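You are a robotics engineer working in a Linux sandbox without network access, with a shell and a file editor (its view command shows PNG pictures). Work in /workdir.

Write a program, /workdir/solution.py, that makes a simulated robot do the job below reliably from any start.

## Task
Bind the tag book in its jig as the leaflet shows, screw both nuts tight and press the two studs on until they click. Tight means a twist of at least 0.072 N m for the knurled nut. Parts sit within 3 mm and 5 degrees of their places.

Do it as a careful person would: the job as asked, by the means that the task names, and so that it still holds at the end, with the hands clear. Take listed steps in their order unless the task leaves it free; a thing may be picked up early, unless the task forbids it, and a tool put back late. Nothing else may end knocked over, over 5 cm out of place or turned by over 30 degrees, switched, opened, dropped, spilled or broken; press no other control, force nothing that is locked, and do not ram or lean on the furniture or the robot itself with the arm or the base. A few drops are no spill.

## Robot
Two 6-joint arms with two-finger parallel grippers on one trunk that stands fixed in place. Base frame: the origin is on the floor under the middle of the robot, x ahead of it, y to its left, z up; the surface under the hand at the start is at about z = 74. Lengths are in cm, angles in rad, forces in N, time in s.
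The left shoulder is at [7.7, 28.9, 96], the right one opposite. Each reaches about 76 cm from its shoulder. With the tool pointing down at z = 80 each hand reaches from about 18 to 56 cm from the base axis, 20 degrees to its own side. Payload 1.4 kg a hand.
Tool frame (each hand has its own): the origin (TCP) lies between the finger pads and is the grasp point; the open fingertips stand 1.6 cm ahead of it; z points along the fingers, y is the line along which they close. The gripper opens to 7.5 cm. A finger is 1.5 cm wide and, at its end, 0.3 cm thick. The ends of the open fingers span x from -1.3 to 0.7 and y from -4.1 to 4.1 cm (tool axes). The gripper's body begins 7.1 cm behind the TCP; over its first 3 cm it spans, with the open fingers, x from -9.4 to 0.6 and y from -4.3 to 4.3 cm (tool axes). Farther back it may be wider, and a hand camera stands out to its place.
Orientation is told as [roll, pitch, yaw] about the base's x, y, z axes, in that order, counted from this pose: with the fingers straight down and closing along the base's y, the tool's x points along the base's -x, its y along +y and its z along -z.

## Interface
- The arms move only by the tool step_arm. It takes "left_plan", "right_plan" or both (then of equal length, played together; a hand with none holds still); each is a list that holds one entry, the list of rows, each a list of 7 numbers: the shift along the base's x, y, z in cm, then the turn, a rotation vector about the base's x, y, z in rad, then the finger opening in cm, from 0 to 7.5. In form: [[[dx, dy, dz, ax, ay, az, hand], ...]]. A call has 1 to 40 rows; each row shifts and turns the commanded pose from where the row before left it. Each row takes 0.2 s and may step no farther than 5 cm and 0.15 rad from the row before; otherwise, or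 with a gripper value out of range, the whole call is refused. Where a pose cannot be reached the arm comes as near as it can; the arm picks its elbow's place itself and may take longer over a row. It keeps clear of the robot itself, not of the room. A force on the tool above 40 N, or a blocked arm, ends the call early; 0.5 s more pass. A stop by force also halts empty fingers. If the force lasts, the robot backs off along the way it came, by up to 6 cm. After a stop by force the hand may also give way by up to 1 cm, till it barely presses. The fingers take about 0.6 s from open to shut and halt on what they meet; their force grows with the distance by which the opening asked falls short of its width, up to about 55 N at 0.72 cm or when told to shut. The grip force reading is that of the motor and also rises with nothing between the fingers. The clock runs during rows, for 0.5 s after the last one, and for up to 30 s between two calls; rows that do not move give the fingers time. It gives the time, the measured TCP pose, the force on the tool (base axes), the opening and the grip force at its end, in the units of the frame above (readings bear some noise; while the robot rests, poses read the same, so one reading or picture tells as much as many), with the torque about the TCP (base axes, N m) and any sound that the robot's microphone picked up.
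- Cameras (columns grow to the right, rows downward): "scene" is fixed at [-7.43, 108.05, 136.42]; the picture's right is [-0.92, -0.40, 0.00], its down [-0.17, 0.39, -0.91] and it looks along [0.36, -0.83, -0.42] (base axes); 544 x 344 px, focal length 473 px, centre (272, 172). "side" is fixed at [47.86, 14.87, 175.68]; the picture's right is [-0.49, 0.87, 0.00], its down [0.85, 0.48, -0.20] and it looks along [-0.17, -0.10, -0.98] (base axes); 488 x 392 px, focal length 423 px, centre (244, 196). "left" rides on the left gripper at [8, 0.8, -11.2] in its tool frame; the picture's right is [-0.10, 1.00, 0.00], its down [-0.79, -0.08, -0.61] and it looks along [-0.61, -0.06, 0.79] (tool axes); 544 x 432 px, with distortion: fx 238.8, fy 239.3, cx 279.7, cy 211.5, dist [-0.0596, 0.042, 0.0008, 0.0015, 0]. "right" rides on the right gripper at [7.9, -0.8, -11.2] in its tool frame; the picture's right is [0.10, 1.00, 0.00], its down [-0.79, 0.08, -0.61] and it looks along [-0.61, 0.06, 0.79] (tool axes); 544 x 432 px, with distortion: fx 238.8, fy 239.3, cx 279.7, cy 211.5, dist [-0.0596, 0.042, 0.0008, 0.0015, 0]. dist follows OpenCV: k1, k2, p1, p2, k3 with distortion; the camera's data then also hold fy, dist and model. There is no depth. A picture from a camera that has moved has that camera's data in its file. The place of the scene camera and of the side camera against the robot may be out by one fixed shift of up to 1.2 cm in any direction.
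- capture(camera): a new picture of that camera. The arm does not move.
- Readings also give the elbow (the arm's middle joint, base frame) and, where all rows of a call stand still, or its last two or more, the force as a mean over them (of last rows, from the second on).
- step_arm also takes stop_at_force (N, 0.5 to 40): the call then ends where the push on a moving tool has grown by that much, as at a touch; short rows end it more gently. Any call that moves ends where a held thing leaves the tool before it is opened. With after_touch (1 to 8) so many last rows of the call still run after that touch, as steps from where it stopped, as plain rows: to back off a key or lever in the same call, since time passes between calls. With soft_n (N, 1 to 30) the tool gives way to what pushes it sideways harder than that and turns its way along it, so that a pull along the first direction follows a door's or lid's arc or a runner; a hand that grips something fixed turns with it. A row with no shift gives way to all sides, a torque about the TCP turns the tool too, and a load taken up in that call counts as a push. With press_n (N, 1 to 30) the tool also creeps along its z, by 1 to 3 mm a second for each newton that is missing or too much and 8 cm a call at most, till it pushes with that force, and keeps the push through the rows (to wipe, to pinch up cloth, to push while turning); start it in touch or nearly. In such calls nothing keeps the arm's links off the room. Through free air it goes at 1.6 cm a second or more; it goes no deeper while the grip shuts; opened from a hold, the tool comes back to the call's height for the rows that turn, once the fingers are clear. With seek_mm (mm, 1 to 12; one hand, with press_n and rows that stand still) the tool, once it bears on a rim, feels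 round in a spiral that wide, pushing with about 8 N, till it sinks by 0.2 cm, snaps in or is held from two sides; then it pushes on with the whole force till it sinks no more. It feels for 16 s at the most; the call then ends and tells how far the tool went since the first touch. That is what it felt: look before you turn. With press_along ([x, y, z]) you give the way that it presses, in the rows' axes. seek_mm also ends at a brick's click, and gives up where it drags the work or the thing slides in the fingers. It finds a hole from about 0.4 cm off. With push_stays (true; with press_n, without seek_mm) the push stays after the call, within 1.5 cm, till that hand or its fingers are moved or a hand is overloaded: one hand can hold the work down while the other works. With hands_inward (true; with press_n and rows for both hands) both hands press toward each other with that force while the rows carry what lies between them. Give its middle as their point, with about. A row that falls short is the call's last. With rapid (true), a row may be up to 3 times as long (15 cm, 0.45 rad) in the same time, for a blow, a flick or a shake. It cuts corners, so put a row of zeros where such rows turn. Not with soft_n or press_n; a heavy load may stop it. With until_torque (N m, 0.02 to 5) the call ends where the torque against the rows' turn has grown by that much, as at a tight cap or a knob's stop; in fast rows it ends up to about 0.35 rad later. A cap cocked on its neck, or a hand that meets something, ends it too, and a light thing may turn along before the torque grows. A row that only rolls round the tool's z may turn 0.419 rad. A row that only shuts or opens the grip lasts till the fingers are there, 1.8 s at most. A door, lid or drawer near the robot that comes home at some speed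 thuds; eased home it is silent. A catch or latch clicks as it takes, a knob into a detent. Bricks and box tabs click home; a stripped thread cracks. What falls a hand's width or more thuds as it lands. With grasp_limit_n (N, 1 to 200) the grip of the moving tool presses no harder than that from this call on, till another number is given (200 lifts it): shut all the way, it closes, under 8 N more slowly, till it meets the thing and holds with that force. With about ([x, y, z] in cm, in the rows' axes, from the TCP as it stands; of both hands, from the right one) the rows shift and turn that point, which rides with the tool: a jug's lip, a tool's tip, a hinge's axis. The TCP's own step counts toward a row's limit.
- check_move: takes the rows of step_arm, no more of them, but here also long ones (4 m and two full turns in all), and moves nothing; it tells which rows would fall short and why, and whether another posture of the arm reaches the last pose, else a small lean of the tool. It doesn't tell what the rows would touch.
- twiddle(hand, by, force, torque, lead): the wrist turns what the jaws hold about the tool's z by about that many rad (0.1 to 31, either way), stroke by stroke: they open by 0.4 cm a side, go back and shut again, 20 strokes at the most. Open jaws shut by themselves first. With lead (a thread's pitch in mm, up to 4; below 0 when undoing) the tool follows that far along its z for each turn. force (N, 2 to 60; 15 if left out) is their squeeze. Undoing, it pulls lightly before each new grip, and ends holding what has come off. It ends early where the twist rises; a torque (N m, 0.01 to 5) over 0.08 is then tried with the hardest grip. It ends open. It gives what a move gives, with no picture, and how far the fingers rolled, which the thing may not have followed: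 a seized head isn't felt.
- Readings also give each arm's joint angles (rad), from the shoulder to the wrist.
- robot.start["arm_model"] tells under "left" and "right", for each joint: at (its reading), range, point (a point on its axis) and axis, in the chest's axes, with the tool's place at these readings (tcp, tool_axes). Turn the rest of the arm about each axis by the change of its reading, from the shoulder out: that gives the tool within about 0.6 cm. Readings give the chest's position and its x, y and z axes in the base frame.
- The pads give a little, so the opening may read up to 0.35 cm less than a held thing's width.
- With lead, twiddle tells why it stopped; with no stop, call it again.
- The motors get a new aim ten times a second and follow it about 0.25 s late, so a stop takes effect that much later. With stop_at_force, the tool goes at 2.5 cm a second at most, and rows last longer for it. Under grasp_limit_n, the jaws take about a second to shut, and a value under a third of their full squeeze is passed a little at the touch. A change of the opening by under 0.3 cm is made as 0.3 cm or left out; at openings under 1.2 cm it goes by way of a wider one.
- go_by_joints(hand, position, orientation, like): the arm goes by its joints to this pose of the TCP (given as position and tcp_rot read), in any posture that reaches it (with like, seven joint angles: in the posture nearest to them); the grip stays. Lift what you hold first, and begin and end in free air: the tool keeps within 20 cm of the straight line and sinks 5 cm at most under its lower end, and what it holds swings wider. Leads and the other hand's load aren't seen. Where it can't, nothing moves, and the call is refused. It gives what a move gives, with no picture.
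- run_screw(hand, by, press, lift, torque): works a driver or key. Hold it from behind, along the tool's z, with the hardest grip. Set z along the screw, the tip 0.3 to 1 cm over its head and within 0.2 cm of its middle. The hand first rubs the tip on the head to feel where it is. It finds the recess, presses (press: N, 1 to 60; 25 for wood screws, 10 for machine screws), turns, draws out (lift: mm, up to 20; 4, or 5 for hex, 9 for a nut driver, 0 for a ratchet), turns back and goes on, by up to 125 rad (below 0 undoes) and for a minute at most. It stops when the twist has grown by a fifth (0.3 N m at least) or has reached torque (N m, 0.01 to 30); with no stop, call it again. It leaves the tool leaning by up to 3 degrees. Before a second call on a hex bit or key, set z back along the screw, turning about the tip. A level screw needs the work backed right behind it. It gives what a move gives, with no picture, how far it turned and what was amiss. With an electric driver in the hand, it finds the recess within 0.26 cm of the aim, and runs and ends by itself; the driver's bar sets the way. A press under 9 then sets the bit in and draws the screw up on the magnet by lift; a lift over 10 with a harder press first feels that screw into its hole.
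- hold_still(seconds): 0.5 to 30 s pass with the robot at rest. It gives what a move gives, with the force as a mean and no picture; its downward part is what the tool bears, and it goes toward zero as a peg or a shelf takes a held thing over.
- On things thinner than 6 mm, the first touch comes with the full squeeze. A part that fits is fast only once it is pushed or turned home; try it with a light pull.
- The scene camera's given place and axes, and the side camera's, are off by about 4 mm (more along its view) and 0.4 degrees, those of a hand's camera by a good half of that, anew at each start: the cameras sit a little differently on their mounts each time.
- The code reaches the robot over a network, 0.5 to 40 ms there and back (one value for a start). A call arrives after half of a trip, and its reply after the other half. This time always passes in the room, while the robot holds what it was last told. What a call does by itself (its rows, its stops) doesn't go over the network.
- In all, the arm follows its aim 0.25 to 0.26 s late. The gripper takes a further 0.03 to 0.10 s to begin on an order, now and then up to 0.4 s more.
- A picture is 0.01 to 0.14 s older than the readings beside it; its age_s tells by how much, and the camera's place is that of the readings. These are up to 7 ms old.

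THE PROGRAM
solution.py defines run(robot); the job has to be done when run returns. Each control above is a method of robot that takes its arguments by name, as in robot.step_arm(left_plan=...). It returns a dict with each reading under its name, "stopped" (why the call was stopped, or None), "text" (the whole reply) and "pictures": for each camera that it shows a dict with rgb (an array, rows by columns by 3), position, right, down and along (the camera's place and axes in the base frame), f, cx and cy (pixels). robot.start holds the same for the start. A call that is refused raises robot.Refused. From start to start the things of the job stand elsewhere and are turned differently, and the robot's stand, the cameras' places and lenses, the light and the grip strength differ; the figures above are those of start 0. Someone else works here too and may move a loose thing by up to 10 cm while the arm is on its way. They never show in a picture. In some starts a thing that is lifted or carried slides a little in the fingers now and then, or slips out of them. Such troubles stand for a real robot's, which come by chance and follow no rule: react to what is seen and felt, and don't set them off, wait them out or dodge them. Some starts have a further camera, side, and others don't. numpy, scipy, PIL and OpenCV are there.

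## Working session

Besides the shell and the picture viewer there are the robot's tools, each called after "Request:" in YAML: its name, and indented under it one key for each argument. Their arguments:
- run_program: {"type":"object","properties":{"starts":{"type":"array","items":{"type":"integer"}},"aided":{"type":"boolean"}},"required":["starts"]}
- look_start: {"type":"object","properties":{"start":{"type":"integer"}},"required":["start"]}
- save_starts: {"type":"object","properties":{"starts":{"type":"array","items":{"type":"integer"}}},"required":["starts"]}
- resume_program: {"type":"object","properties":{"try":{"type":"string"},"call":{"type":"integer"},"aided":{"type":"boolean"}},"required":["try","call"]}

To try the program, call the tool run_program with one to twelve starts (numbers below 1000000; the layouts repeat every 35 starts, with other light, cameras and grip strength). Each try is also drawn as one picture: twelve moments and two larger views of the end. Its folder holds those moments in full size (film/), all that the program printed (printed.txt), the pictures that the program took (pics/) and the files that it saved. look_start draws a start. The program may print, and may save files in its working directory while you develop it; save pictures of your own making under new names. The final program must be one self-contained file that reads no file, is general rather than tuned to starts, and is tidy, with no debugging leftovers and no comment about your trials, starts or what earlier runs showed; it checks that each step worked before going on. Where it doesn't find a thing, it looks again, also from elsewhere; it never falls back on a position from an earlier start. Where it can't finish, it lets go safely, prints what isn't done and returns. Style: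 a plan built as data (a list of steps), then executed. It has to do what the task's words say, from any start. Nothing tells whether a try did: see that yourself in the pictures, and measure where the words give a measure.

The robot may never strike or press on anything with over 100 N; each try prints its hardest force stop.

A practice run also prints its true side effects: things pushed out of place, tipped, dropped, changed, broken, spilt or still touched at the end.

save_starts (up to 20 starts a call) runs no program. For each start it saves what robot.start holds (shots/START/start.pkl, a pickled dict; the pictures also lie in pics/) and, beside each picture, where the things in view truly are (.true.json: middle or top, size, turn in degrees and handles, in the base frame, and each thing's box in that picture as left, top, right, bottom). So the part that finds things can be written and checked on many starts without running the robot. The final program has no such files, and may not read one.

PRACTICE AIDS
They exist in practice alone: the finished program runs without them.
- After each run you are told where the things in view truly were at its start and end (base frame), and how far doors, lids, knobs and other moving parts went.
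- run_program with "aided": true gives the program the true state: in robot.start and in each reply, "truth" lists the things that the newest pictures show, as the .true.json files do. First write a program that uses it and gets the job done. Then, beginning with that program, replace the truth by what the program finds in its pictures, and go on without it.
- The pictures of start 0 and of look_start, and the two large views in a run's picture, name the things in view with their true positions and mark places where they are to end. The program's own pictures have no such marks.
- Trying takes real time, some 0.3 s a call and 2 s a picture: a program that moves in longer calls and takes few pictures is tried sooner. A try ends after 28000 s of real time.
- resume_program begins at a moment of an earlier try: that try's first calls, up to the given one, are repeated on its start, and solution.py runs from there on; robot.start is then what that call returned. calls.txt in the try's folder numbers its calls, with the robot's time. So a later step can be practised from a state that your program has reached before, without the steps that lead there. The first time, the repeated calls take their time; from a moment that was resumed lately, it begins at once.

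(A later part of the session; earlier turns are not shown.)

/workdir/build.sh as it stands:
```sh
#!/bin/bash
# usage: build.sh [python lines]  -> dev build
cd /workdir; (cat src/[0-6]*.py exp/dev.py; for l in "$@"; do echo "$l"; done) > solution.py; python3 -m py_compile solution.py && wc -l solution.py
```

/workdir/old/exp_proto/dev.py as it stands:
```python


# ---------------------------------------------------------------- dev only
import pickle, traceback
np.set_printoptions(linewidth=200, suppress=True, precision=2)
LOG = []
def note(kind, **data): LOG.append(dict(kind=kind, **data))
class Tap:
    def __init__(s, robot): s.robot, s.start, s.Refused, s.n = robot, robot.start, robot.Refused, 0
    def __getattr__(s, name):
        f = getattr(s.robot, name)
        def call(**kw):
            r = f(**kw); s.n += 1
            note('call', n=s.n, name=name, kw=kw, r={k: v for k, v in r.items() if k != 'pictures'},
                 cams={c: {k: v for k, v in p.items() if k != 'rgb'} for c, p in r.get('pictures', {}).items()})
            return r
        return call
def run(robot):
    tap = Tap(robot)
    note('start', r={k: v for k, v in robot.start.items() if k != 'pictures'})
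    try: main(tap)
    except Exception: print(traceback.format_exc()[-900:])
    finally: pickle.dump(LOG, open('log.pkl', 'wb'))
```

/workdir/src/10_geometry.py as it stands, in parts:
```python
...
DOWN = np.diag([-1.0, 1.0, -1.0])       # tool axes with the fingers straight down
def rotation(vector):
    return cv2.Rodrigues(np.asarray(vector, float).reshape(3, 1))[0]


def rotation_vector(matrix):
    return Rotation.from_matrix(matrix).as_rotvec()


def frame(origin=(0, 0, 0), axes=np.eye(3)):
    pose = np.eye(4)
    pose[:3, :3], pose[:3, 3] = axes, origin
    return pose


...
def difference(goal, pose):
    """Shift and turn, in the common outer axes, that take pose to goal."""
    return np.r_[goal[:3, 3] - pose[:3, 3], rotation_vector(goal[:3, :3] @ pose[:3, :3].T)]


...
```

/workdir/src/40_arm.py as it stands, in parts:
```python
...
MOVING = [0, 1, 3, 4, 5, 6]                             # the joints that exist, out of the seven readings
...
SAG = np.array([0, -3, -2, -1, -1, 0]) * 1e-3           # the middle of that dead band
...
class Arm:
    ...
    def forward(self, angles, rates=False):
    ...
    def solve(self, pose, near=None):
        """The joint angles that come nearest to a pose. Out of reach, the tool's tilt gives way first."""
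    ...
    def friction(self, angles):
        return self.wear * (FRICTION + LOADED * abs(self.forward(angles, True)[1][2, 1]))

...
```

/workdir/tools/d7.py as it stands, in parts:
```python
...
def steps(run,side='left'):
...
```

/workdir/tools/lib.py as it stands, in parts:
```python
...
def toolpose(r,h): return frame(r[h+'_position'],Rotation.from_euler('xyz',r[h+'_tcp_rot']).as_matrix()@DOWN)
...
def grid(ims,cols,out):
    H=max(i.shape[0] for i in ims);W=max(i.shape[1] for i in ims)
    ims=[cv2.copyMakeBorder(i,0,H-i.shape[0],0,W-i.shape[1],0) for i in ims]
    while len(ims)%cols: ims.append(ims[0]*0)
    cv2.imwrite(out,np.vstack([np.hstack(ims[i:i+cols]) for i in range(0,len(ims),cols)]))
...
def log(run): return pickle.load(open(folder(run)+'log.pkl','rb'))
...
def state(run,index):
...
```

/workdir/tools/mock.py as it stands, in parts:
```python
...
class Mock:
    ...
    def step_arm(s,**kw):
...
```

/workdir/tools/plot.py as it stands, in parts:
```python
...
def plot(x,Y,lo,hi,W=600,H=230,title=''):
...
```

```bash
cd /workdir; cat src/20_shapes.py src/25_kinds.py src/30_picture.py
```

```text
# ---------------------------------------------------------------- shapes
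# An edge is sampled as rows of (point, direction).

def line(start, end, spacing=0.25):
    start, end = np.array(start, float), np.array(end, float)
    length = np.linalg.norm(end - start)
    margin = min(0.2, length / 3) / length
    shares = np.linspace(margin, 1 - margin, max(2, int(length / spacing)))[:, None]
    return np.hstack([start + shares * (end - start), 0 * shares + unit(end - start)])


def oval(x, y, z, half_x, half_y=None, count=24):
    half_y = half_y or half_x
    angle = (np.arange(count) + 0.5) * 2 * np.pi / count
    along = unit(np.c_[-half_x * np.sin(angle), half_y * np.cos(angle), 0 * angle])
    return np.c_[x + half_x * np.cos(angle), y + half_y * np.sin(angle), z + 0 * angle, along]


class Prism:
    """An upright convex solid; its corners run anticlockwise."""

    def __init__(self, corners, foot, top, show=("top", "foot")):
        self.corners, self.foot, self.top, self.show = np.array(corners, float), foot, top, show
        ahead = np.roll(self.corners, -1, axis=0)
        outward = unit((ahead - self.corners)[:, ::-1] * [1, -1])
        self.normals = np.vstack([np.c_[outward, np.zeros(len(outward))], Z, -Z])
        self.levels = np.r_[(outward * self.corners).sum(1), top, -foot]
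        sides = [line([*a, top], [*b, top]) for a, b in zip(self.corners, ahead) if show]
        self.rim = np.vstack(sides) if sides else np.zeros((0, 6))

    def hides(self, points, eye, margin):
        """Which points the solid, grown by margin, hides from the eye."""
        room = self.levels + margin - self.normals @ eye
        rate = (points - eye) @ self.normals.T
        with np.errstate(divide="ignore", invalid="ignore"):
            share = room / rate
        enter = np.where(rate < 0, share, 0).max(1)
        leave = np.where(rate >= 0, share, 1).min(1)
        return enter < np.minimum(leave, 1)

    def edges(self, eye, focal):
        """The edges that face the eye and stand apart from each other in its picture."""
        sight = eye - self.rim[:, :3]
        distance = np.linalg.norm(sight, axis=1)
        outward = np.cross(self.rim[:, 3:], Z)
        side_px = (self.top - self.foot) * focal * (sight * outward).sum(1) / distance ** 2
        found = [self.rim[(side_px < 0.4) | (side_px > 2.5)]] if "top" in self.show else []
        if "foot" in self.show:
            found.append(self.rim[side_px > 2.5] - [0, 0, self.top - self.foot, 0, 0, 0])
        return found


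class Drum(Prism):
    """An upright cylinder; its brim is the near half of its top edge."""

    def __init__(self, x, y, radius, foot, top, show=("top", "foot", "flanks")):
        super().__init__(oval(x, y, 0, radius, count=16)[:, :2], foot, top, ())
        self.middle, self.radius, self.show = np.array([x, y]), radius, show
        self.rim = oval(x, y, top, radius, count=32)

    def edges(self, eye, focal):
        found = super().edges(eye, focal)
        towards = eye[:2] - self.middle
        if "brim" in self.show:
            found.append(self.rim[(self.rim[:, :2] - self.middle) @ towards > 0])
        away = np.linalg.norm(towards)
        if "flanks" in self.show and away > 0.25 * abs(eye[2] - self.top) + self.radius:
            for angle in np.arctan2(towards[1], towards[0]) + np.arccos(self.radius / away) * np.array([1, -1]):
                x, y = self.middle + self.radius * np.array([np.cos(angle), np.sin(angle)])
                found.append(line([x, y, self.foot], [x, y, self.top], 0.15))
        return found


class Dome:
    """The cap of a ball on the upright axis."""

    def __init__(self, radius, foot, top):
        self.foot, self.ball = foot, (radius ** 2 + (top - foot) ** 2) / (2 * (top - foot))
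        self.middle, self.rim = (top - self.ball) * Z, oval(0, 0, foot, radius, count=32)

    def hides(self, points, eye, margin):
        sight = unit(eye - points)
        along = np.maximum(0, ((self.middle - points) * sight).sum(1))
        nearest = points + along[:, None] * sight
        return (np.linalg.norm(nearest - self.middle, axis=1) < self.ball + margin / 6) & (nearest[:, 2] > self.foot)

    def edges(self, eye, focal):
        sight, share = unit(eye - self.middle), self.ball / np.linalg.norm(eye - self.middle)
        across = unit(np.cross(Z, sight))
        axes = np.array([across, np.cross(sight, across), sight])
        ring = oval(0, 0, share * self.ball, self.ball * np.sqrt(1 - share ** 2), count=40)
        ring = np.hstack([self.middle + ring[:, :3] @ axes, ring[:, 3:] @ axes])
        return [self.rim, ring[ring[:, 2] > self.foot]]


def block(x0, x1, y0, y1, foot, top, show=("top", "foot")):
    return Prism([(x0, y0), (x1, y0), (x1, y1), (x0, y1)], foot, top, show)


class Shape:
    """Solids and flat marks that move as one."""

    def __init__(self, solids, marks=()):
        self.solids, self.marks = list(solids), list(marks)
        self.middle = solids[0].rim[:, :3].mean(0)

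    def hides(self, points, eye, margin):
        return np.any([solid.hides(points, eye, margin) for solid in self.solids], axis=0)

    def edges(self, eye, focal):
        found = np.vstack([edge for solid in self.solids for edge in solid.edges(eye, focal)] + self.marks)
        return found[~self.hides(found[:, :3], eye, -0.03)]


# Frames: the jig's origin is on its plate midway between the posts; that of a page or bar is on its underside
# midway between the holes; y points from the tag's tip to its holes. Round parts have it in the middle of the foot.
TABLE, TRAY, PLATE = 74.0, 74.6, 75.4
POST_X, POST_TOP, THREAD = 1.9, 5.7, 0.9
BACK, SHEET, BAR, WIDTH = 0.4, 0.3, 0.8, 5.6
MIDDLE_PIN, TIP_PIN, PIN_TOP = -5.0, -9.2, 0.9
TAG = [(-2.8, 0.9), (-2.8, -10.3), (-1.6, -11.5), (1.6, -11.5), (2.8, -10.3), (2.8, 0.9)]


def holes(z):
    return [oval(x, 0, z, 0.27, count=12) for x in (-POST_X, POST_X)]


def button(z):
    return Drum(0, -9.1, 1.1, z, z + 0.74, ("top",))


JIG = Shape([block(-4.6, 4.6, -13.5, 2.9, -1.04, 0),
             block(2.85, 3.4, -8.8, -0.8, 0, 0.32, ("top",)), block(-3.4, -2.85, -8.8, -0.8, 0, 0.32, ("top",)),
             block(-1.4, 1.4, 0.95, 1.52, 0, 0.32, ("top",)), block(-1.4, 1.4, -12.12, -11.55, 0, 0.32, ("top",)),
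             Prism(TAG, 0, BACK, ()), button(BACK)]
            + [Drum(x, 0, 0.23, BACK, POST_TOP - 0.15, ("flanks",)) for x in (-POST_X, POST_X)],
            [oval(0, -5.0, BACK, 2.0, 1.3, 40)])
PAGE = Shape([Prism(TAG, 0, SHEET), button(SHEET)], holes(SHEET))
COVER = Shape([Prism(TAG, 0, SHEET)] + [Drum(0, y, 0.24, SHEET, 0.8, ("flanks",)) for y in (MIDDLE_PIN, TIP_PIN)],
              holes(SHEET) + [oval(x, TIP_PIN, SHEET, 0.66, count=16) for x in (-1.5, 1.5)]
              + [oval(1.53 * np.cos(a), MIDDLE_PIN + 1.53 * np.sin(a), SHEET, 0.2, count=6)
                 for a in np.arange(16) * np.pi / 8])
SPACER = Shape([block(-2.8, 2.8, -0.7, 0.7, 0, BAR)], holes(BAR))
NUT = Shape([Drum(0, 0, 0.75, 0, 1.14, ("foot", "flanks")), Dome(0.75, 1.14, 1.53)])
ROSE = Shape([Drum(0, 0, 1.26, 0, 0.92, ("brim", "foot", "flanks"))])
JEWEL = Shape([Drum(0, 0, 0.9, 0, 0.85), Dome(0.745, 0.85, 1.4)])

# A finger's outline in the tool frame, y counted outward from its pad: down its back, over its tip, up its slant.
FINGER = np.array([(0.64, 1.80, -3.74), (0.65, 1.13, -2.17), (0.63, 0.74, -1.21), (0.62, 0.53, 0.08),
                   (0.63, 0.25, 1.53), (0.54, 0.02, 1.55), (-0.39, 0.01, 1.52), (-0.64, 0.01, 1.38),
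                   (-1.68, 0.00, 0.16), (-2.59, 0.06, -0.83), (-4.12, 0.17, -2.53)])
FINGER_ROOT = np.array([(0.65, 3.0, -6.0), (0.65, 3.0, -7.3), (0.65, 0.0, -7.3), (-7.0, 0.0, -5.6)])
GRIPPER_BODY = np.array([(0.7, -9.0, -6.3), (0.7, 9.0, -6.3), (-9.0, 9.0, -7.0), (-9.0, -9.0, -7.0),
                         (-4.0, -9.0, -14.0), (-4.0, 9.0, -14.0)])


def finger_points(points, opening, side):
    return (points + [0, opening / 2, 0]) * [1, side, 1]


class Fingers:
    """The outline of both fingers as the hand's own camera sees it."""

    def __init__(self, opening):
        chains = [finger_points(FINGER, opening, side) for side in (-1, 1)]
        self.outline = np.vstack([line(a, b, 0.15) for chain in chains for a, b in zip(chain, chain[1:])])
        self.middle = np.zeros(3)

    def edges(self, eye, focal):
        return self.outline


# ---------------------------------------------------------------- kinds of thing

CELL = 0.25                             # of the plan views in which things are looked for


def tints(rgb):
    """Redness, blueness and brightness, on scales that a change of light only shifts."""
    logs = np.log(np.maximum(rgb, 0) + 8.0)
    return np.stack([logs[..., 0] - logs[..., 1], logs[..., 2] - logs[..., 1], logs.mean(-1)], -1)


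def disc(radius, y=0.0):
    return oval(0, y, 0, radius)[:, :2]


class Kind:
    """A kind of thing. Its face is an outline seen from above, less a gap. Its tint, counted from the table's,
    lies in three ranges. sure is the share of its edges that a picture must back."""

    def __init__(self, name, shape, ranges, height, width, outline=None, gap=None, sure=0.76):
        self.name, self.shape, self.height, self.width, self.sure = name, shape, height, width, sure
        self.tint, self.leeway = np.mean(ranges, axis=1), np.ptp(ranges, axis=1) / 2
        self.round = outline is None
        self.outline, self.gap = disc(width / 2) if self.round else np.array(outline), gap
        self.middle = np.r_[(self.outline.min(0) + self.outline.max(0)) / 2, 0]
        self.radius = np.linalg.norm(self.outline - self.middle[:2], axis=1).max()
        cells = np.argwhere(self.stencil(0)[0])
        self.face = np.c_[(cells - cells.max(0) / 2 - cells.min(0) / 2) * CELL + self.middle[:2], [height] * len(cells)]

    def likeness(self, tint):
        """From 0 to 1, for the tints of single pixels."""
        return np.exp(-0.5 * (((tint - self.tint) / np.hypot(0.04, 0.65 * self.leeway)) ** 2).sum(-1))

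    def stencil(self, yaw):
        """The cells of a plan view that the face covers, and those of a band round it."""
        half = int(self.radius / CELL) + 5
        face = np.zeros((2 * half + 1, 2 * half + 1), np.uint8)
        for corners, value in ((self.outline, 1), (self.gap, 0)):
            if corners is not None:
                cells = (corners - self.middle[:2]) @ rotation(yaw * Z)[:2, :2].T / CELL + half
                cv2.fillPoly(face, [np.round(16 * cells[:, ::-1]).astype(np.int32)], value, shift=4)
        narrow, wide = (cv2.getStructuringElement(cv2.MORPH_ELLIPSE, (size, size)) for size in (3, 9))
        band = cv2.dilate(face, wide) - cv2.dilate(face, narrow)
        return cv2.erode(face, narrow).astype(np.float32), band.astype(np.float32)


def page(name, *ranges):
    return Kind(name, PAGE, ranges, SHEET, WIDTH, TAG, disc(1.1, -9.1))


BINDING_JIG = Kind("jig", JIG, [(-0.24, -0.03), (0.1, 0.32), (-1.0, -0.1)], 0, 9.2, JIG.solids[0].corners,
                   np.array(TAG), sure=0.5)
SPACER_BAR = Kind("spacer bar", SPACER, [(-0.02, 0.34), (-0.17, 0.18), (-1.8, -0.3)], BAR, WIDTH,
                  SPACER.solids[0].corners, sure=0.7)
PINK_PAGE = page("pink page", (0.13, 0.34), (0.16, 0.32), (-0.6, 0.45))
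CREAM_PAGE = page("cream page", (-0.08, 0.03), (0.01, 0.1), (-0.5, 0.55))
GOLD_PAGE = page("gold page", (0.04, 0.2), (-0.5, -0.22), (-0.9, 0.3))
FRONT_COVER = Kind("front cover", COVER, [(-0.88, -0.45), (0.08, 0.28), (-0.9, 0.1)], SHEET, WIDTH, TAG, sure=0.6)
KNURLED_NUT = Kind("nut", NUT, [(0.0, 0.24), (-0.6, -0.14), (-1.2, 0.25)], 1.14, 1.5, sure=0.7)
ROSE_STUD = Kind("rose stud", ROSE, [(0.45, 0.98), (0.04, 0.34), (-1.8, -0.5)], 0.92, 2.8, sure=0.45)
JEWEL_STUD = Kind("jewel stud", JEWEL, [(-0.45, -0.05), (0.35, 0.82), (-1.2, -0.05)], 1.1, 1.8, sure=0.45)
PARTS = [SPACER_BAR, PINK_PAGE, CREAM_PAGE, GOLD_PAGE, FRONT_COVER, KNURLED_NUT, ROSE_STUD, JEWEL_STUD]


# ---------------------------------------------------------------- pictures

EDGE_NOISE = 0.6        # px; covers the errors that neighbouring samples share
WIDE, NARROW = (6, 5, 4, 3, 2.5, 2, 1.5, 1.5), (2.5, 2, 2, 1.5, 1.5)       # px searched for edges, round by round


def varied(pose, middle, twist):
    """A pose in the camera's frame, turned about its middle and moved along the line of sight to that."""
    moved = pose @ frame(middle) @ nudge(twist) @ frame(-middle)
    sight, there = unit(carry(pose, middle)), carry(moved, middle)
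    return shifted(moved, sight * (sight @ there) - there)


class Fit:
    """A shape's pose, with the share and the number of its edge points that the picture backs."""

    def __init__(self, pose, information=np.zeros((6, 6)), backed=0.0, count=0):
        self.pose, self.information, self.backed, self.count = pose, information, backed, count


class Picture:
    """One picture of a hand camera."""

    def __init__(self, data, camera=np.eye(4)):
        self.rgb, self.camera, self.table_tint = data["rgb"].astype(np.float32), camera, None
        self.height, self.width = self.rgb.shape[:2]
        self.focal = np.array([data["f"], data.get("fy", data["f"])])
        self.centre = np.array([data["cx"], data["cy"]]) - 0.5
        self.distortion = np.array(data.get("dist", np.zeros(5)), float)
        self.blind = np.zeros(self.rgb.shape[:2], np.uint8)
        smooth = cv2.GaussianBlur(self.rgb, (0, 0), 0.9)
        self.slopes = cv2.Sobel(smooth, -1, 1, 0) / 8, cv2.Sobel(smooth, -1, 0, 1) / 8

    def project(self, points):
        depth = np.maximum(points[..., 2], 0.5)
        x, y = points[..., 0] / depth, points[..., 1] / depth
        k1, k2, p1, p2, k3 = self.distortion
        r = np.minimum(x * x + y * y, 3.0)
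        gain = 1 + r * (k1 + r * (k2 + r * k3))
        return self.centre + self.focal * np.stack([x * gain + 2 * p1 * x * y + p2 * (r + 2 * x * x),
                                                    y * gain + p1 * (r + 2 * y * y) + 2 * p2 * x * y], -1)

    def sample(self, pixels):
        pixels = pixels.astype(np.float32)
        return cv2.remap(self.rgb, pixels[..., 0], pixels[..., 1], cv2.INTER_CUBIC, borderMode=cv2.BORDER_REPLICATE)

    def blank_gripper(self, mount, opening):
        """Mark the pixels that the hand's own fingers and body cover."""
        finger = np.vstack([FINGER[4:], FINGER[:4]])
        for points in [GRIPPER_BODY] + [finger_points(part, opening, side) for side in (-1, 1)
                                        for part in (finger[[0, 1, 2, 3, 4, 9, 10]],
                                                     np.vstack([FINGER[[1, 2, 8, 10]], FINGER_ROOT]))]:
            pixels = self.project(carry(inverse(mount), points))
            cv2.fillConvexPoly(self.blind, cv2.convexHull(np.round(pixels).astype(np.int32)), 1)
        self.blind = cv2.dilate(self.blind, cv2.getStructuringElement(cv2.MORPH_ELLIPSE, (7, 7)))

    def shows(self, pixels, border=4):
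        column, row = np.moveaxis(np.round(pixels).astype(int), -1, 0)
        inside = (column >= border) & (column < self.width - border) & (row >= border) & (row < self.height - border)
        return inside & (self.blind[row * inside, column * inside] == 0)

    def outline(self, shape, pose, others=()):
        """The shape's visible edge points, their pixels and the normals of the edges there."""
        edges = shape.edges(inverse(pose)[:3, 3], self.focal[0])
        points = carry(pose, edges[:, :3])
        pixels = self.project(points)
        seen = self.shows(pixels) & (points[:, 2] > 2)
        for other, its_pose in others:
            back = inverse(its_pose)
            seen &= ~other.hides(carry(back, points), back[:3, 3], 0.12)
        along = self.project(points + 0.01 * edges[:, 3:] @ pose[:3, :3].T) - pixels
        return edges[seen, :3], pixels[seen], unit(along[seen])[:, ::-1] * [1, -1]

    def align(self, shape, pose, others, reach):
        """Slide the outline over the picture; gives the pose at which it lies on the strongest edges."""
        points, pixels, normals = self.outline(shape, pose, others)
        if len(points) < 12:
            return pose
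        every = max(1, len(points) // 150)
        pixels, normals = pixels[::every], normals[::every]
        shifts = np.mgrid[-reach:reach + 1, -reach:reach + 1].reshape(2, -1).T
        column, row = np.moveaxis(np.round(pixels).astype(int) + shifts[:, None], -1, 0)
        column, row = np.clip(column, 0, self.width - 1), np.clip(row, 0, self.height - 1)
        across = self.slopes[0][row, column] * normals[:, :1] + self.slopes[1][row, column] * normals[:, 1:]
        strength = np.sqrt((across ** 2).sum(-1))
        scores = (strength / (strength + 6) * (1 - self.blind[row, column])).mean(1)
        scores *= 1 - 0.08 * (shifts ** 2).sum(1) / reach ** 2
        depth = carry(pose, points)[:, 2].mean()
        return shifted(pose, np.r_[shifts[scores.argmax()] * depth / self.focal, 0])

    def edge_offsets(self, pixels, normals, reach):
        """How far along each normal the nearest clear edge lies, and whether there is one."""
        steps = np.arange(-reach - 1, reach + 1.01, 0.5)
        track = pixels[:, None] + steps[:, None] * normals[:, None]
        aside = 0.7 * normals[:, None, ::-1] * [1, -1]
        profile = (self.sample(track) + self.sample(track + aside) + self.sample(track - aside)) / 3
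        slope = np.linalg.norm(profile[:, 2:] - profile[:, :-2], axis=2)
        before, here, after = slope[:, :-2], slope[:, 1:-1], slope[:, 2:]
        steps = steps[2:-2]
        worth = (here >= before) * (here >= after) * here / (here + 12) * np.exp(-0.5 * (steps / reach) ** 2)
        best = np.arange(len(pixels)), worth.argmax(1)
        fine = 0.25 * (before[best] - after[best]) / np.minimum(before[best] - 2 * here[best] + after[best], -1e-6)
        return steps[best[1]] + np.clip(fine, -0.5, 0.5), (worth[best] > 0) & (here[best] > 6)

    def refine(self, shape, pose, guess, spread, others, reaches):
        """Draw a pose, in the camera's frame, onto the picture's edges."""
        prior = np.diag(1 / np.square(spread))
        result = Fit(pose)
        for reach in reaches:
            points, pixels, normals = self.outline(shape, pose, others)
            if len(points) < 12:
                return Fit(pose)
            offsets, clear = self.edge_offsets(pixels, normals, reach)
            rates = np.stack([((self.project(carry(pose @ nudge(1e-4 * axis), points)) - pixels) * normals).sum(1)
                              for axis in np.eye(6)], 1) / 1e-4
            astray, step = twist_of(inverse(guess) @ pose), np.zeros(6)
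            for scale in (reach / 2, reach / 4, reach / 5):
                weights = clear / (1 + ((offsets - rates @ step) / scale) ** 2) ** 2 / EDGE_NOISE ** 2
                information = rates.T @ (weights[:, None] * rates)
                step = np.linalg.solve(information + prior, rates.T @ (weights * offsets) - prior @ astray)
            pose = pose @ nudge(step)
            good = clear & (np.abs(offsets - rates @ step) < 0.6)
            result = Fit(pose, information, good.mean(), int(good.sum()))
        return result

    def fit(self, shape, expected, spread, reach, others=(), tries=12):
        """Find a shape within reach pixels of its expected pose, from up to so many first guesses.
        spread: how far the pose may be out, along and about its own axes. others: (shape, pose) of what may hide it."""
        back = inverse(self.camera)
        guess, others = back @ expected, [(other, back @ pose) for other, pose in others]
        best, dice = Fit(guess), np.random.default_rng(1)
        for count in range(tries):
            if count == 0:
                start, reaches = self.align(shape, guess, others, reach), WIDE if reach > 8 else NARROW
            elif count == 1:
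                start, reaches = guess, NARROW
            elif count % 2:
                aside = np.r_[2.5 * unit(dice.normal(size=2)) * carry(best.pose, shape.middle)[2] / self.focal, 0]
                start, reaches = shifted(best.pose, aside), NARROW
            else:
                start = varied(best.pose if count % 4 else guess, shape.middle, dice.normal(size=6) * spread * 0.6)
                start, reaches = self.align(shape, start, others, min(reach, 5) if count % 4 else reach), WIDE[2:]
            fit = self.refine(shape, start, guess, spread, others, reaches)
            best = fit if fit.backed > best.backed + 0.02 else best
            if best.backed > 0.93:
                break
        best.pose = self.camera @ best.pose
        return best

    def tints_at(self, points):
        """The tints at a grid of points, and which of them the picture shows."""
        seen = carry(inverse(self.camera), points)
        pixels = self.project(seen)
        return tints(self.sample(pixels)), self.shows(pixels) & (seen[..., 2] > 3)

    def plan_view(self, area, height):
        """A level grid over an area (least and greatest x and y), with its tints and which of them show."""
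        x, y = np.mgrid[area[0]:area[1]:CELL, area[2]:area[3]:CELL]
        points = np.stack([x, y, 0 * x + height], -1)
        return (points, *self.tints_at(points))

    def common_tint(self, area):
        """The tint of the well-lit table."""
        _, found, shown = self.plan_view(area, TABLE)
        found = found[shown]
        return np.median(found[found[:, 2] > np.median(found[:, 2])], axis=0)

    def resembles(self, kind, pose, others=()):
        """Whether enough shows of the face of a thing at this pose, and it has the tint of its kind."""
        face = carry(pose, kind.face)
        found, shown = (row[0] for row in self.tints_at(face[None]))
        for other, its_pose in others:
            back = inverse(its_pose)
            shown &= ~other.hides(carry(back, face), carry(back, self.camera[:3, 3]), 0)
        if shown.mean() < 0.3:
            return False
        return (np.abs(np.median(found[shown], axis=0) - self.table_tint - kind.tint) < kind.leeway).all()

    def candidates(self, kind, area, level):
        """Poses at which a face of the kind's size and tint stands out from what is round it, the best first."""
        points, found, shown = self.plan_view(area, level + kind.height)
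        shown = shown.astype(np.float32)
        alike = (kind.likeness(found - self.table_tint) * shown).astype(np.float32)
        best, best_yaw = np.zeros(shown.shape), np.zeros(shown.shape)
        for yaw in [0] if kind.round else np.arange(0, np.pi, 0.8 / kind.radius):
            face, band = kind.stencil(yaw)
            face_sum, face_shown, band_sum, band_shown = (
                cv2.filter2D(image, -1, stencil / stencil.sum(), borderType=cv2.BORDER_CONSTANT)
                for stencil in (face, band) for image in (alike, shown))
            score = face_sum / np.maximum(face_shown, 0.7) - band_sum / np.maximum(band_shown, 0.3)
            best_yaw, best = np.where(score > best, yaw, best_yaw), np.maximum(score, best)
        for _ in range(5):
            cell = np.unravel_index(best.argmax(), best.shape)
            if best[cell] < 0.15:
                return
            yield upright(points[cell] - kind.height * Z, best_yaw[cell])
            best[np.linalg.norm(points - points[cell], axis=-1) < max(2.5, 0.7 * kind.radius)] = 0

    def fit_loose(self, kind, expected, reach, others=(), tries=12):
        """Fit a thing that lies somewhere near its expected pose; backed is 0 if it has the wrong tint."""
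        spread = [1.5, 1.5, 0.3, 0.003, 0.003, 0.003] if kind.round else [1.5, 1.5, 1, 0.05, 0.05, 0.12]
        fit = self.fit(kind.shape, expected, spread, reach, others, tries)
        fit.backed *= self.resembles(kind, fit.pose, others)
        return fit

    def search(self, kind, area, level, others=()):
        """The fits of all things of a kind that stand in an area at about this level, the best first."""
        fits = []
        for middle in self.candidates(kind, area, level):
            ends = (0,) if kind.round or kind is SPACER_BAR else (0, np.pi)
            poses = [middle @ upright((0, 0, 0), end) @ frame(-kind.middle) for end in ends]
            fits += [max((self.fit_loose(kind, pose, 9, others, 7) for pose in poses), key=lambda fit: fit.backed)
                     ] if self.resembles(kind, poses[0], others) else []
        return sorted((fit for fit in fits if fit.backed > kind.sure), key=lambda fit: -fit.backed)
```

```bash
cd /workdir/tools; cat lib.py n8.py plot.py; python3 n8.py 029:48 029:54 029:62
```

```text
import glob,pickle,json,sys
for f in sorted(glob.glob('/workdir/src/[0-8]*.py')): exec(compile(open(f).read(),f,'exec'))
np.set_printoptions(linewidth=200,suppress=True,precision=3)
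def start(s): return pickle.load(open(f'/workdir/shots/{s}/start.pkl','rb'))
def truth(s):
    T={}
    for f in glob.glob(f'/workdir/shots/{s}/pics/*.true.json'):
        for t in json.load(open(f))['things']: T[(t['name'],tuple(t['centre']))]=t
    return list(T.values())
def campose(p): return frame(p['position'],Rotation.from_matrix(np.array([p['right'],p['down'],p['along']]).T).as_matrix())
def toolpose(r,h): return frame(r[h+'_position'],Rotation.from_euler('xyz',r[h+'_tcp_rot']).as_matrix()@DOWN)
def overlay(pic,items,box=None,s=4):
    box=box or (0,0,pic.width,pic.height)
    im=pic.rgb.copy(); im[pic.blind>0]+=[25,0,0]
    im=cv2.resize(np.clip(im,0,255).astype(np.uint8)[box[1]:box[3],box[0]:box[2],::-1],None,fx=s,fy=s,interpolation=cv2.INTER_CUBIC)
    for k,it in enumerate(items):
        uv=it if isinstance(it,np.ndarray) else pic.outline(*it)[1]
        for u in uv: cv2.circle(im,tuple(np.round((u-box[:2]+0.5)*s-0.5).astype(int).tolist()),1,[(0,255,0),(255,0,255),(255,255,0),(0,0,255)][k%4],-1)
    return im
def grid(ims,cols,out):
    H=max(i.shape[0] for i in ims);W=max(i.shape[1] for i in ims)
    ims=[cv2.copyMakeBorder(i,0,H-i.shape[0],0,W-i.shape[1],0) for i in ims]
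    while len(ims)%cols: ims.append(ims[0]*0)
    cv2.imwrite(out,np.vstack([np.hstack(ims[i:i+cols]) for i in range(0,len(ims),cols)]))
class Fake:
    def __init__(s,st): s.start=st
def folder(run): return glob.glob('/workdir/runs/%s/'%(run.replace(':','_start') if ':' in run else run+'*'))[0]
def log(run): return pickle.load(open(folder(run)+'log.pkl','rb'))
def pictures(run,L=None):
    """call number -> Picture"""
    L=L or log(run); d=folder(run); out={}
    caps=[e for e in L if e['kind']=='call' and e['name']=='capture']
    fs=sorted(f for f in glob.glob(d+'pics/*.png') if not f.split('/')[-1].startswith('000'))
    fs.sort(key=lambda f:int(f.split('/')[-1].split('_')[0]))
    fs=fs[len(fs)-len(caps):]
    return {e['n']:(f,e['cams'][e['kw']['camera']]) for e,f in zip(caps,fs)}
def load(pic,mount=None,opening=None):
    P=Picture(dict(pic[1],rgb=cv2.imread(pic[0])[:,:,::-1].copy()))
    if mount is not None: P.blank_gripper(mount,opening)
    return P
def showfit(pics,e,s=4,half=90):
    P=load(pics[e['n']],e['mount'],e['opening']); it=(globals()[e['shape']],e['pose'],[(globals()[a],b) for a,b in e['others']])
    uv=P.outline(*it)[1]; c=((uv.min(0)+uv.max(0))/2).astype(int) if len(uv) else np.array([272,216]); c=np.clip(c,half,[P.width-half,P.height-half])
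    im=overlay(P,[it],(c[0]-half,c[1]-half,c[0]+half,c[1]+half),s)[::-1,::-1].copy()
    cv2.putText(im,'%d %s %.2f'%(e['n'],e['shape'],e['backed']),(3,16),0,0.55,(0,0,255),2); return im
import io
def state(run,index):
    L=log(run); blob=[e for e in L if e['kind']=='step' and e['index']==index][0]['state']
    class U(pickle.Unpickler):
        def persistent_load(s,i): return None if i=='robot' else globals()[i]
    def build(o):
        if isinstance(o,dict) and 'cls' in o:
            x=object.__new__(globals()[o['cls']]); x.__dict__.update({k:build(v) for k,v in o.items() if k!='cls'}); x.__dict__.setdefault('shift',np.zeros(3)); [x.__dict__.setdefault(k,v) for k,v in dict(clicks=0,wear=np.ones(6),owed=np.zeros(6)).items()]; return x
        return type(o)(map(build,o)) if isinstance(o,(list,tuple)) else o
    return build(U(io.BytesIO(blob)).load())
from lib import *
# residual lead (aim - joints - model) at the ends of long free moves, median per plan step; mrad
np.set_printoptions(precision=0)
for run in sys.argv[1:]:
    L=log(run); h=state(run,1).worker; h.shift=np.zeros(3); h.wear=np.ones(6); cmd=toolpose(L[0]['r'],'left'); lastq=np.array(L[0]['r']['left_joint angles'])[MOVING]; R={}; step=0
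    for e in L:
        if e['kind']=='step': step=e['index']
        if e['kind']=='call' and e['name']=='step_arm' and 'left_plan' in e['kw']:
            rows=np.array(e['kw']['left_plan'][0]); hist=[cmd]
            for row in rows: cmd=frame(cmd[:3,3]+row[:3],rotation(row[3:6])@cmd[:3,:3]); hist.append(cmd)
            q=np.array(e['r']['left_joint angles'])[MOVING]; M=toolpose(e['r'],'left')
            if e['r']['stopped']: cmd=M
            elif 6<=len(rows)<40 and not rows[-1,:6].any() and (M[2,3]>82.5 or e['r']['left_opening']>2.9):
                J=h.forward(q,True)[1]; lag=np.linalg.solve(J,difference(cmd,M)); Ji=np.linalg.inv(h.forward(q+lag/2,True)[1]); lag=Ji@difference(cmd,M)
                v=Ji@difference(hist[-1],hist[-5]); v2=Ji@difference(hist[-1],hist[len(hist)//2]); way=np.sign(v)*(np.sign(v)==np.sign(v2))*(np.sign(v)==np.sign(q-lastq))*(np.abs(q-lastq)>0.03)
                R.setdefault(step,[]).append(np.where(way,lag-SAG-way*h.friction(q),np.nan))
            lastq=q
    print(run,' '.join('%d:%s'%(k,str(np.nan_to_num(np.nanmedian(v,0)*1e3).round().astype(int).tolist()).replace(' ','')) for k,v in R.items()))
import cv2,numpy as np
COL=[(0,0,255),(0,160,0),(255,0,0),(0,160,200),(200,0,200),(0,0,0)]
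def plot(x,Y,lo,hi,W=600,H=230,title=''):
    im=np.full((H,W,3),255,np.uint8); x=np.asarray(x,float); u=((x-x.min())/np.ptp(x)*(W-10)+5).astype(int)
    for g in np.linspace(lo,hi,5): v=int((hi-g)/(hi-lo)*(H-1)); cv2.line(im,(0,v),(W,v),(210,210,210)); cv2.putText(im,'%g'%g,(0,min(max(v,10),H-2)),0,.35,(0,0,0))
    for g in np.linspace(x.min(),x.max(),7)[1:-1]: v=int((g-x.min())/np.ptp(x)*(W-10)+5); cv2.line(im,(v,0),(v,H),(230,230,230)); cv2.putText(im,'%.4g'%g,(v,H-2),0,.35,(0,0,0))
    for y,c in zip(np.atleast_2d(Y),COL):
        for a,b in zip(u,y):
            if np.isfinite(b): cv2.circle(im,(int(a),int(np.clip((hi-b)/(hi-lo),0,1)*(H-1))),1,c,-1)
    cv2.putText(im,title,(40,12),0,.45,(0,0,0)); return im
029:48 0:[1,0,-1,1,1,0] 1:[0,-2,2,-6,6,-3] 2:[0,-3,7,-8,-2,-2] 3:[2,-3,3,-6,-5,4] 4:[3,-3,6,-6,4,3] 5:[-3,-3,3,-4,-1,-2] 6:[0,-8,6,-5,-2,5] 7:[-1,-1,3,-5,3,-1] 8:[7,-2,3,-2,3,5] 9:[1,-1,-4,1,3,13] 10:[7,-3,10,-17,13,17] 11:[7,-18,35,-33,7,14] 12:[4,-13,27,-32,18,8] 13:[2,-18,11,0,-4,7]
029:54 0:[-1,-2,3,2,0,-3] 1:[-1,-1,1,1,1,-3] 2:[0,-6,7,3,0,0] 3:[0,3,-4,1,-1,2] 4:[-2,0,0,0,-1,-1] 5:[-1,3,-3,3,0,-2] 6:[1,-2,2,-3,0,3] 7:[1,1,2,0,0,1] 8:[-1,3,-7,4,-2,-1] 9:[-2,-17,30,-22,-6,2] 10:[-3,-19,35,-33,-10,-6] 11:[-7,-10,18,-9,-31,-10] 12:[-11,-2,1,1,-26,-20]
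029:62 0:[0,0,-7,5,0,0] 1:[2,-1,-2,1,0,1] 2:[1,2,-2,5,0,0] 3:[-4,5,-14,11,-6,-5] 4:[-3,5,-14,11,-2,-3] 5:[2,0,-1,-1,-3,0] 6:[0,0,-6,4,-4,1] 7:[3,3,-4,5,-1,-1] 8:[0,0,-5,5,-1,2] 9:[-1,6,-12,11,8,12] 10:[2,-3,28,-7,14,7] 11:[3,-1,-1,0,10,2]/workdir/tools/n8.py:18: RuntimeWarning: All-NaN slice encountered
  print(run,' '.join('%d:%s'%(k,str(np.nan_to_num(np.nanmedian(v,0)*1e3).round().astype(int).tolist()).replace(' ','')) for k,v in R.items()))
```

```bash
cd /workdir/tools; ls ../runs/029_start54 | head; sed -n 500,504p ../runs/029_start54/calls.txt | cut -c1-400; cat > n9.py <<'E'
from lib import *
from plot import plot
# Cartesian command offset from moves in which all joints moved in a known direction
ims=[]
for run in sys.argv[1:]:
    L=log(run); h=state(run,1).worker; h.shift=np.zeros(3); h.wear=state(run,5).worker.wear; cmd=toolpose(L[0]['r'],'left'); lastq=np.array(L[0]['r']['left_joint angles'])[MOVING]; N=[];D=[]; keys=set(); steps=[]
    for e in L:
        if e['kind']=='step': steps.append(e['n'])
        if e['kind']=='call' and e['name']=='step_arm' and 'left_plan' in e['kw']:
            keys|=set(e['r'])
            rows=np.array(e['kw']['left_plan'][0]); hist=[cmd]
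            for row in rows: cmd=frame(cmd[:3,3]+row[:3],rotation(row[3:6])@cmd[:3,:3]); hist.append(cmd)
            q=np.array(e['r']['left_joint angles'])[MOVING]; M=toolpose(e['r'],'left')
            if e['r']['stopped']: cmd=M; print('stop',e['n'],e['r']['stopped'])
            elif 6<=len(rows)<40 and not rows[-1,:6].any() and (M[2,3]>82.5 or e['r']['left_opening']>2.9):
                J=h.forward(q,True)[1]; lag=np.linalg.solve(J,difference(cmd,M)); Ji=np.linalg.inv(h.forward(q+lag/2,True)[1]); lag=Ji@difference(cmd,M)
                v=Ji@difference(hist[-1],hist[-5]); v2=Ji@difference(hist[-1],hist[len(hist)//2]); way=np.sign(v)*(np.sign(v)==np.sign(v2))*(np.sign(v)==np.sign(q-lastq))*(np.abs(q-lastq)>0.02)
                if np.abs(way).min()>0: N.append(e['n']); D.append(J@(lag-SAG-way*h.friction(q)))
            lastq=q
    D=np.array(D); print(steps)
    ims+=[plot(N,D[:,:3].T*10,-10,10,700,260,run+' mm'),plot(N,D[:,3:].T*1e3,-40,40,700,260,run+' mrad')]
print(keys)
grid(ims,2,'/workdir/v/a.png')
E
python3 n9.py 029:48 029:54 029:62
```

```text
calls.txt
film
film.png
log.pkl
pics
printed.txt
solution.py
500 862.7 s step_arm
501 865.0 s step_arm
502 867.4 s step_arm
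503 869.3 s step_arm
504 869.3 s capture
[0, 28, 77, 109, 141, 192, 222, 259, 325, 408, 568, 702, 734, 923, 929]
[0, 28, 76, 108, 161, 224, 252, 279, 312, 541, 692, 833, 868]
stop 913 stopped in row 4 (left hand): the arm was blocked; the commanded pose is now the measured one
stop 963 stopped in row 4 (left hand): the arm was blocked (hand on something outside); the commanded pose is now the measured one
stop 992 stopped in row 4 (left hand): the arm was blocked; the commanded pose is now the measured one
stop 1036 stopped in row 4 (left hand): the arm was blocked (hand on something outside); the commanded pose is now the measured one
[0, 28, 56, 119, 155, 216, 272, 297, 352, 400, 561, 745, 1036]
{'right_elbow', 'right_ft_force', 'right_ft_torque', 'right_mean force', 'left_joint angles', 'left_elbow', 'right_joint angles', 'right_opening', 'chest axes', 'clock', 'left_ft_force', 'chest position', 'stops so far', 'left_ft_torque', 'stopped in row 4 (left hand)', 'left_grasp_force', 'left_tcp_rot', 'truth', 'left_position', 'right_grasp_force', 'left_opening', 'left_mean force', 'stopped', 'right_tcp_rot', "left joints allow a turn about the tool's z of", 'right_position'}
```

View /workdir/v/a.png

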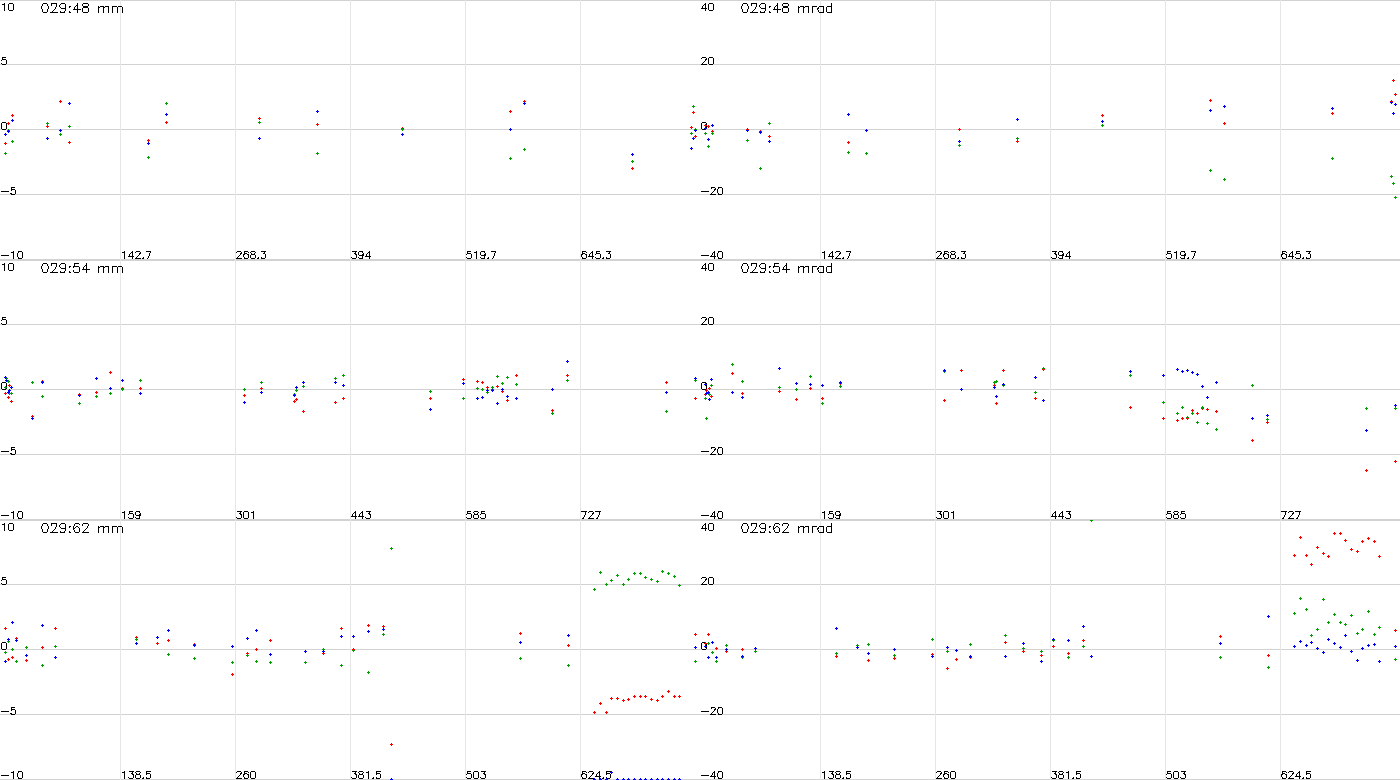

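```bash
cd /workdir/tools; cat > n10.py <<'E'
from lib import *
def rpy(R,d): return Rotation.from_euler('xyz',Rotation.from_matrix(R@DOWN.T).as_euler('xyz').round(d)).as_matrix()@DOWN
def rv(R,d): return rotation(rotation_vector(R@DOWN.T).round(d))@DOWN
def quat(R,d): return Rotation.from_quat(Rotation.from_matrix(R).as_quat().round(d)).as_matrix()
H={'plain':(lambda w,R:rotation(w)@R,lambda R:R),
 'row3':(lambda w,R:rotation(w.round(3))@R,lambda R:R),
 'rpy3row':(lambda w,R:rpy(rotation(w)@R,3),lambda R:R),
 'rpy3call':(lambda w,R:rotation(w)@R,lambda R:rpy(R,3)),
 'rv3row':(lambda w,R:rv(rotation(w)@R,3),lambda R:R),
 'rv3call':(lambda w,R:rotation(w)@R,lambda R:rv(R,3)),
 'q3call':(lambda w,R:rotation(w)@R,lambda R:quat(R,3)),
 'dead.5':(lambda w,R:rotation(w*(np.linalg.norm(w)>5e-4))@R,lambda R:R),
 'dead1':(lambda w,R:rotation(w*(np.linalg.norm(w)>1e-3))@R,lambda R:R),
}
np.set_printoptions(precision=0)
for run in sys.argv[1:]:
  L=log(run); h=state(run,1).worker; h.shift=np.zeros(3); h.wear=state(run,5).worker.wear
  cmd=toolpose(L[0]['r'],'left'); lastq=np.array(L[0]['r']['left_joint angles'])[MOVING]; D=[]; alt={k:cmd[:3,:3] for k in H}; A={k:[] for k in H}
  for e in L:
    if e['kind']=='call' and e['name']=='step_arm' and 'left_plan' in e['kw']:
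        rows=np.array(e['kw']['left_plan'][0]); hist=[cmd]
        for row in rows: cmd=frame(cmd[:3,3]+row[:3],rotation(row[3:6])@cmd[:3,:3]); hist.append(cmd)
        for k,(f,g) in H.items():
            for row in rows: alt[k]=f(row[3:6],alt[k])
            alt[k]=g(alt[k])
        q=np.array(e['r']['left_joint angles'])[MOVING]; M=toolpose(e['r'],'left')
        if e['r']['stopped']: break
        elif 6<=len(rows)<40 and not rows[-1,:6].any() and (M[2,3]>82.5 or e['r']['left_opening']>2.9):
            J=h.forward(q,True)[1]; lag=np.linalg.solve(J,difference(cmd,M)); Ji=np.linalg.inv(h.forward(q+lag/2,True)[1]); lag=Ji@difference(cmd,M)
            v=Ji@difference(hist[-1],hist[-5]); v2=Ji@difference(hist[-1],hist[len(hist)//2]); way=np.sign(v)*(np.sign(v)==np.sign(v2))*(np.sign(v)==np.sign(q-lastq))*(np.abs(q-lastq)>0.02)
            if np.abs(way).min()>0:
                d=J@(lag-SAG-way*h.friction(q))
                if np.abs(d[:3]).max()<.4:
                    D.append(d[3:])
                    for k in H: A[k].append(rotation_vector(alt[k]@cmd[:3,:3].T))
        lastq=q
  D=np.array(D); print(run,len(D),'last',D[-3:].mean(0)*1e3)
  for k in H: a=np.array(A[k]); print('  %-9s rms %.1f'%(k,1e3*np.sqrt(((D+a)**2).mean())),-a[-3:].mean(0)*1e3)
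E
python3 n10.py 029:48 029:54 029:62
```

```text
029:48 17 last [ 11. -17.   7.]
  plain     rms 7.2 [-0. -0. -0.]
  row3      rms 39.1 [-54.  89.  50.]
  rpy3row   rms 38.4 [-49. -27. -92.]
  rpy3call  rms 7.8 [13.  6. 14.]
  rv3row    rms 27.7 [30. 23. 71.]
  rv3call   rms 6.6 [-1. -8.  3.]
  q3call    rms 18.6 [-13.  20. -19.]
  dead.5    rms 6.7 [ 3. -0. -0.]
  dead1     rms 5.5 [13. -7. -0.]
029:54 33 last [-19.  -7.  -9.]
  plain     rms 6.4 [-0. -0. -0.]
  row3      rms 41.2 [-119.   11. -148.]
  rpy3row   rms 30.2 [60. 27. -4.]
  rpy3call  rms 5.4 [-10. -12.  -9.]
  rv3row    rms 30.9 [ 39. -10.  19.]
  rv3call   rms 6.6 [-3.  6. -5.]
  q3call    rms 6.3 [-7. -3.  8.]
  dead.5    rms 6.9 [ 1. -2.  3.]
  dead1     rms 6.9 [-5. -4.  9.]
029:62 24 last [ 3. -4.  4.]
  plain     rms 2.8 [-0. -0. -0.]
  row3      rms 8.1 [29.  4. 12.]
  rpy3row   rms 8.9 [ -7.  -2. -16.]
  rpy3call  rms 6.5 [  4. -13.   3.]
  rv3row    rms 11.4 [-2. -6. 38.]
  rv3call   rms 4.1 [ 0. -1. -7.]
  q3call    rms 7.7 [16. 16.  4.]
  dead.5    rms 3.1 [ 0. -4. -0.]
  dead1     rms 6.6 [  1. -17.   1.]
```

```bash
cd /workdir; cat > exp/e30.py <<'E'
def main(robot):
    def go(l, r, n=1, rows=1):
        for _ in range(n):
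            x = robot.step_arm(left_plan=[[[0, 0, 0, *l, 7.5]] * rows], right_plan=[[[0, 0, 0, *r, 7.5]] * rows])
        now = [Rotation.from_euler('xyz', x[s + '_tcp_rot']) for s in ('left', 'right')]
        if last: print(l, r, n, rows, [((a * b.inv()).as_rotvec() * 1e3).round(1).tolist() for a, b in zip(now, last)])
        last[:] = now
    last = []
    go([0, 0, .05], [.05, 0, 0])
    go([0, 0, .0004], [.0004, 0, 0], 50)
    go([0, 0, .0006], [.0006, 0, 0], 50)
    go([0, 0, .0014], [.0014, 0, 0], 30)
    go([0, 0, .0004], [.0004, 0, 0], 3, 30)
    go([0, 0, .0006], [.0006, 0, 0], 3, 30)
    go([0, 0, .0001], [.0001, 0, 0], 6, 40)
E
./build.sh "$(cat exp/e30.py)"
```

```text
1592 solution.py
```

Request:
run_program:
  starts: [0]
  aided: true

```text
start 0: the program ran to its end; ended at 188 s after 143 calls; force stops 0; side effects: none; picture: runs/030_start0/film.png
truly, at the start (base frame, cm): spacer bar middle [46.1, 40.1, 75.0], turned -91.0 degrees; pink page middle [46.8, 28.9, 76.0], turned -87.0 degrees; spacer bar middle [34.5, -25.5, 75.0], turned -105.0 degrees; cream page middle [37.2, -14.6, 76.0], turned -104.0 degrees; spacer bar middle [36.9, 39.6, 75.0], turned -85.0 degrees; gold page middle [37.6, 28.4, 76.0], turned -87.0 degrees; spacer bar middle [43.4, -27.7, 75.0], turned -99.0 degrees; teal front cover middle [46.1, -16.8, 75.9], turned -104.0 degrees; knurled nut middle [52.9, 26.3, 75.3], turned -87.0 degrees; knurled nut middle [52.6, -15.4, 75.3], turned -104.0 degrees; red rose stud middle [53.2, 32.9, 75.6], turned -87.0 degrees; blue jewel stud middle [51.6, -21.8, 75.3], turned -104.0 degrees; back cover middle [47.0, 6.0, 78.2], turned -90.0 degrees; binding jig middle [47.0, 6.0, 74.8], turned -90.0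 degrees; cover tray middle [42.2, -20.0, 74.7], turned -104.0 degrees; page tray middle [43.5, 32.7, 74.7], turned -87.0 degrees
truly, at the end (base frame, cm): spacer bar middle [46.1, 40.1, 75.0], turned -91.0 degrees; pink page middle [46.8, 28.9, 76.0], turned -87.0 degrees; spacer bar middle [34.5, -25.5, 75.0], turned -105.0 degrees; cream page middle [37.2, -14.6, 76.0], turned -104.0 degrees; spacer bar middle [36.9, 39.6, 75.0], turned -85.0 degrees; gold page middle [37.6, 28.4, 76.0], turned -87.0 degrees; spacer bar middle [43.4, -27.7, 75.0], turned -99.0 degrees; teal front cover middle [46.1, -16.8, 75.9], turned -104.0 degrees; knurled nut middle [52.9, 26.3, 75.3], turned -87.0 degrees; knurled nut middle [52.6, -15.4, 75.3], turned -104.0 degrees; red rose stud middle [53.2, 32.9, 75.6], turned -87.0 degrees; blue jewel stud middle [51.6, -21.8, 75.3], turned -104.0 degrees; back cover middle [47.0, 6.0, 78.2], turned -90.0 degrees; binding jig middle [47.0, 6.0, 74.8], turned -90.0 degrees; cover tray middle [42.2, -20.0, 74.7], turned -104.0 degrees; page tray middle [43.5, 32.7, 74.7], turned -87.0 degrees
[0, 0, 0.0004] [0.0004, 0, 0] 50 1 [[1.9, 4.1, 28.0], [24.0, 2.1, 4.6]]
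[0, 0, 0.0006] [0.0006, 0, 0] 50 1 [[2.0, 0.1, 24.0], [23.0, 3.1, -5.4]]
[0, 0, 0.0014] [0.0014, 0, 0] 30 1 [[2.7, 3.3, 45.0], [47.0, 0.2, 4.1]]
[0, 0, 0.0004] [0.0004, 0, 0] 3 30 [[1.7, 2.2, 28.0], [28.0, -4.8, -2.5]]
[0, 0, 0.0006] [0.0006, 0, 0] 3 30 [[-0.0, 0.0, 46.0], [51.0, 2.4, 3.2]]
[0, 0, 0.0001] [0.0001, 0, 0] 6 40 [[2.0, 0.4, 42.0], [42.0, 2.2, -8.7]]
193 s
```

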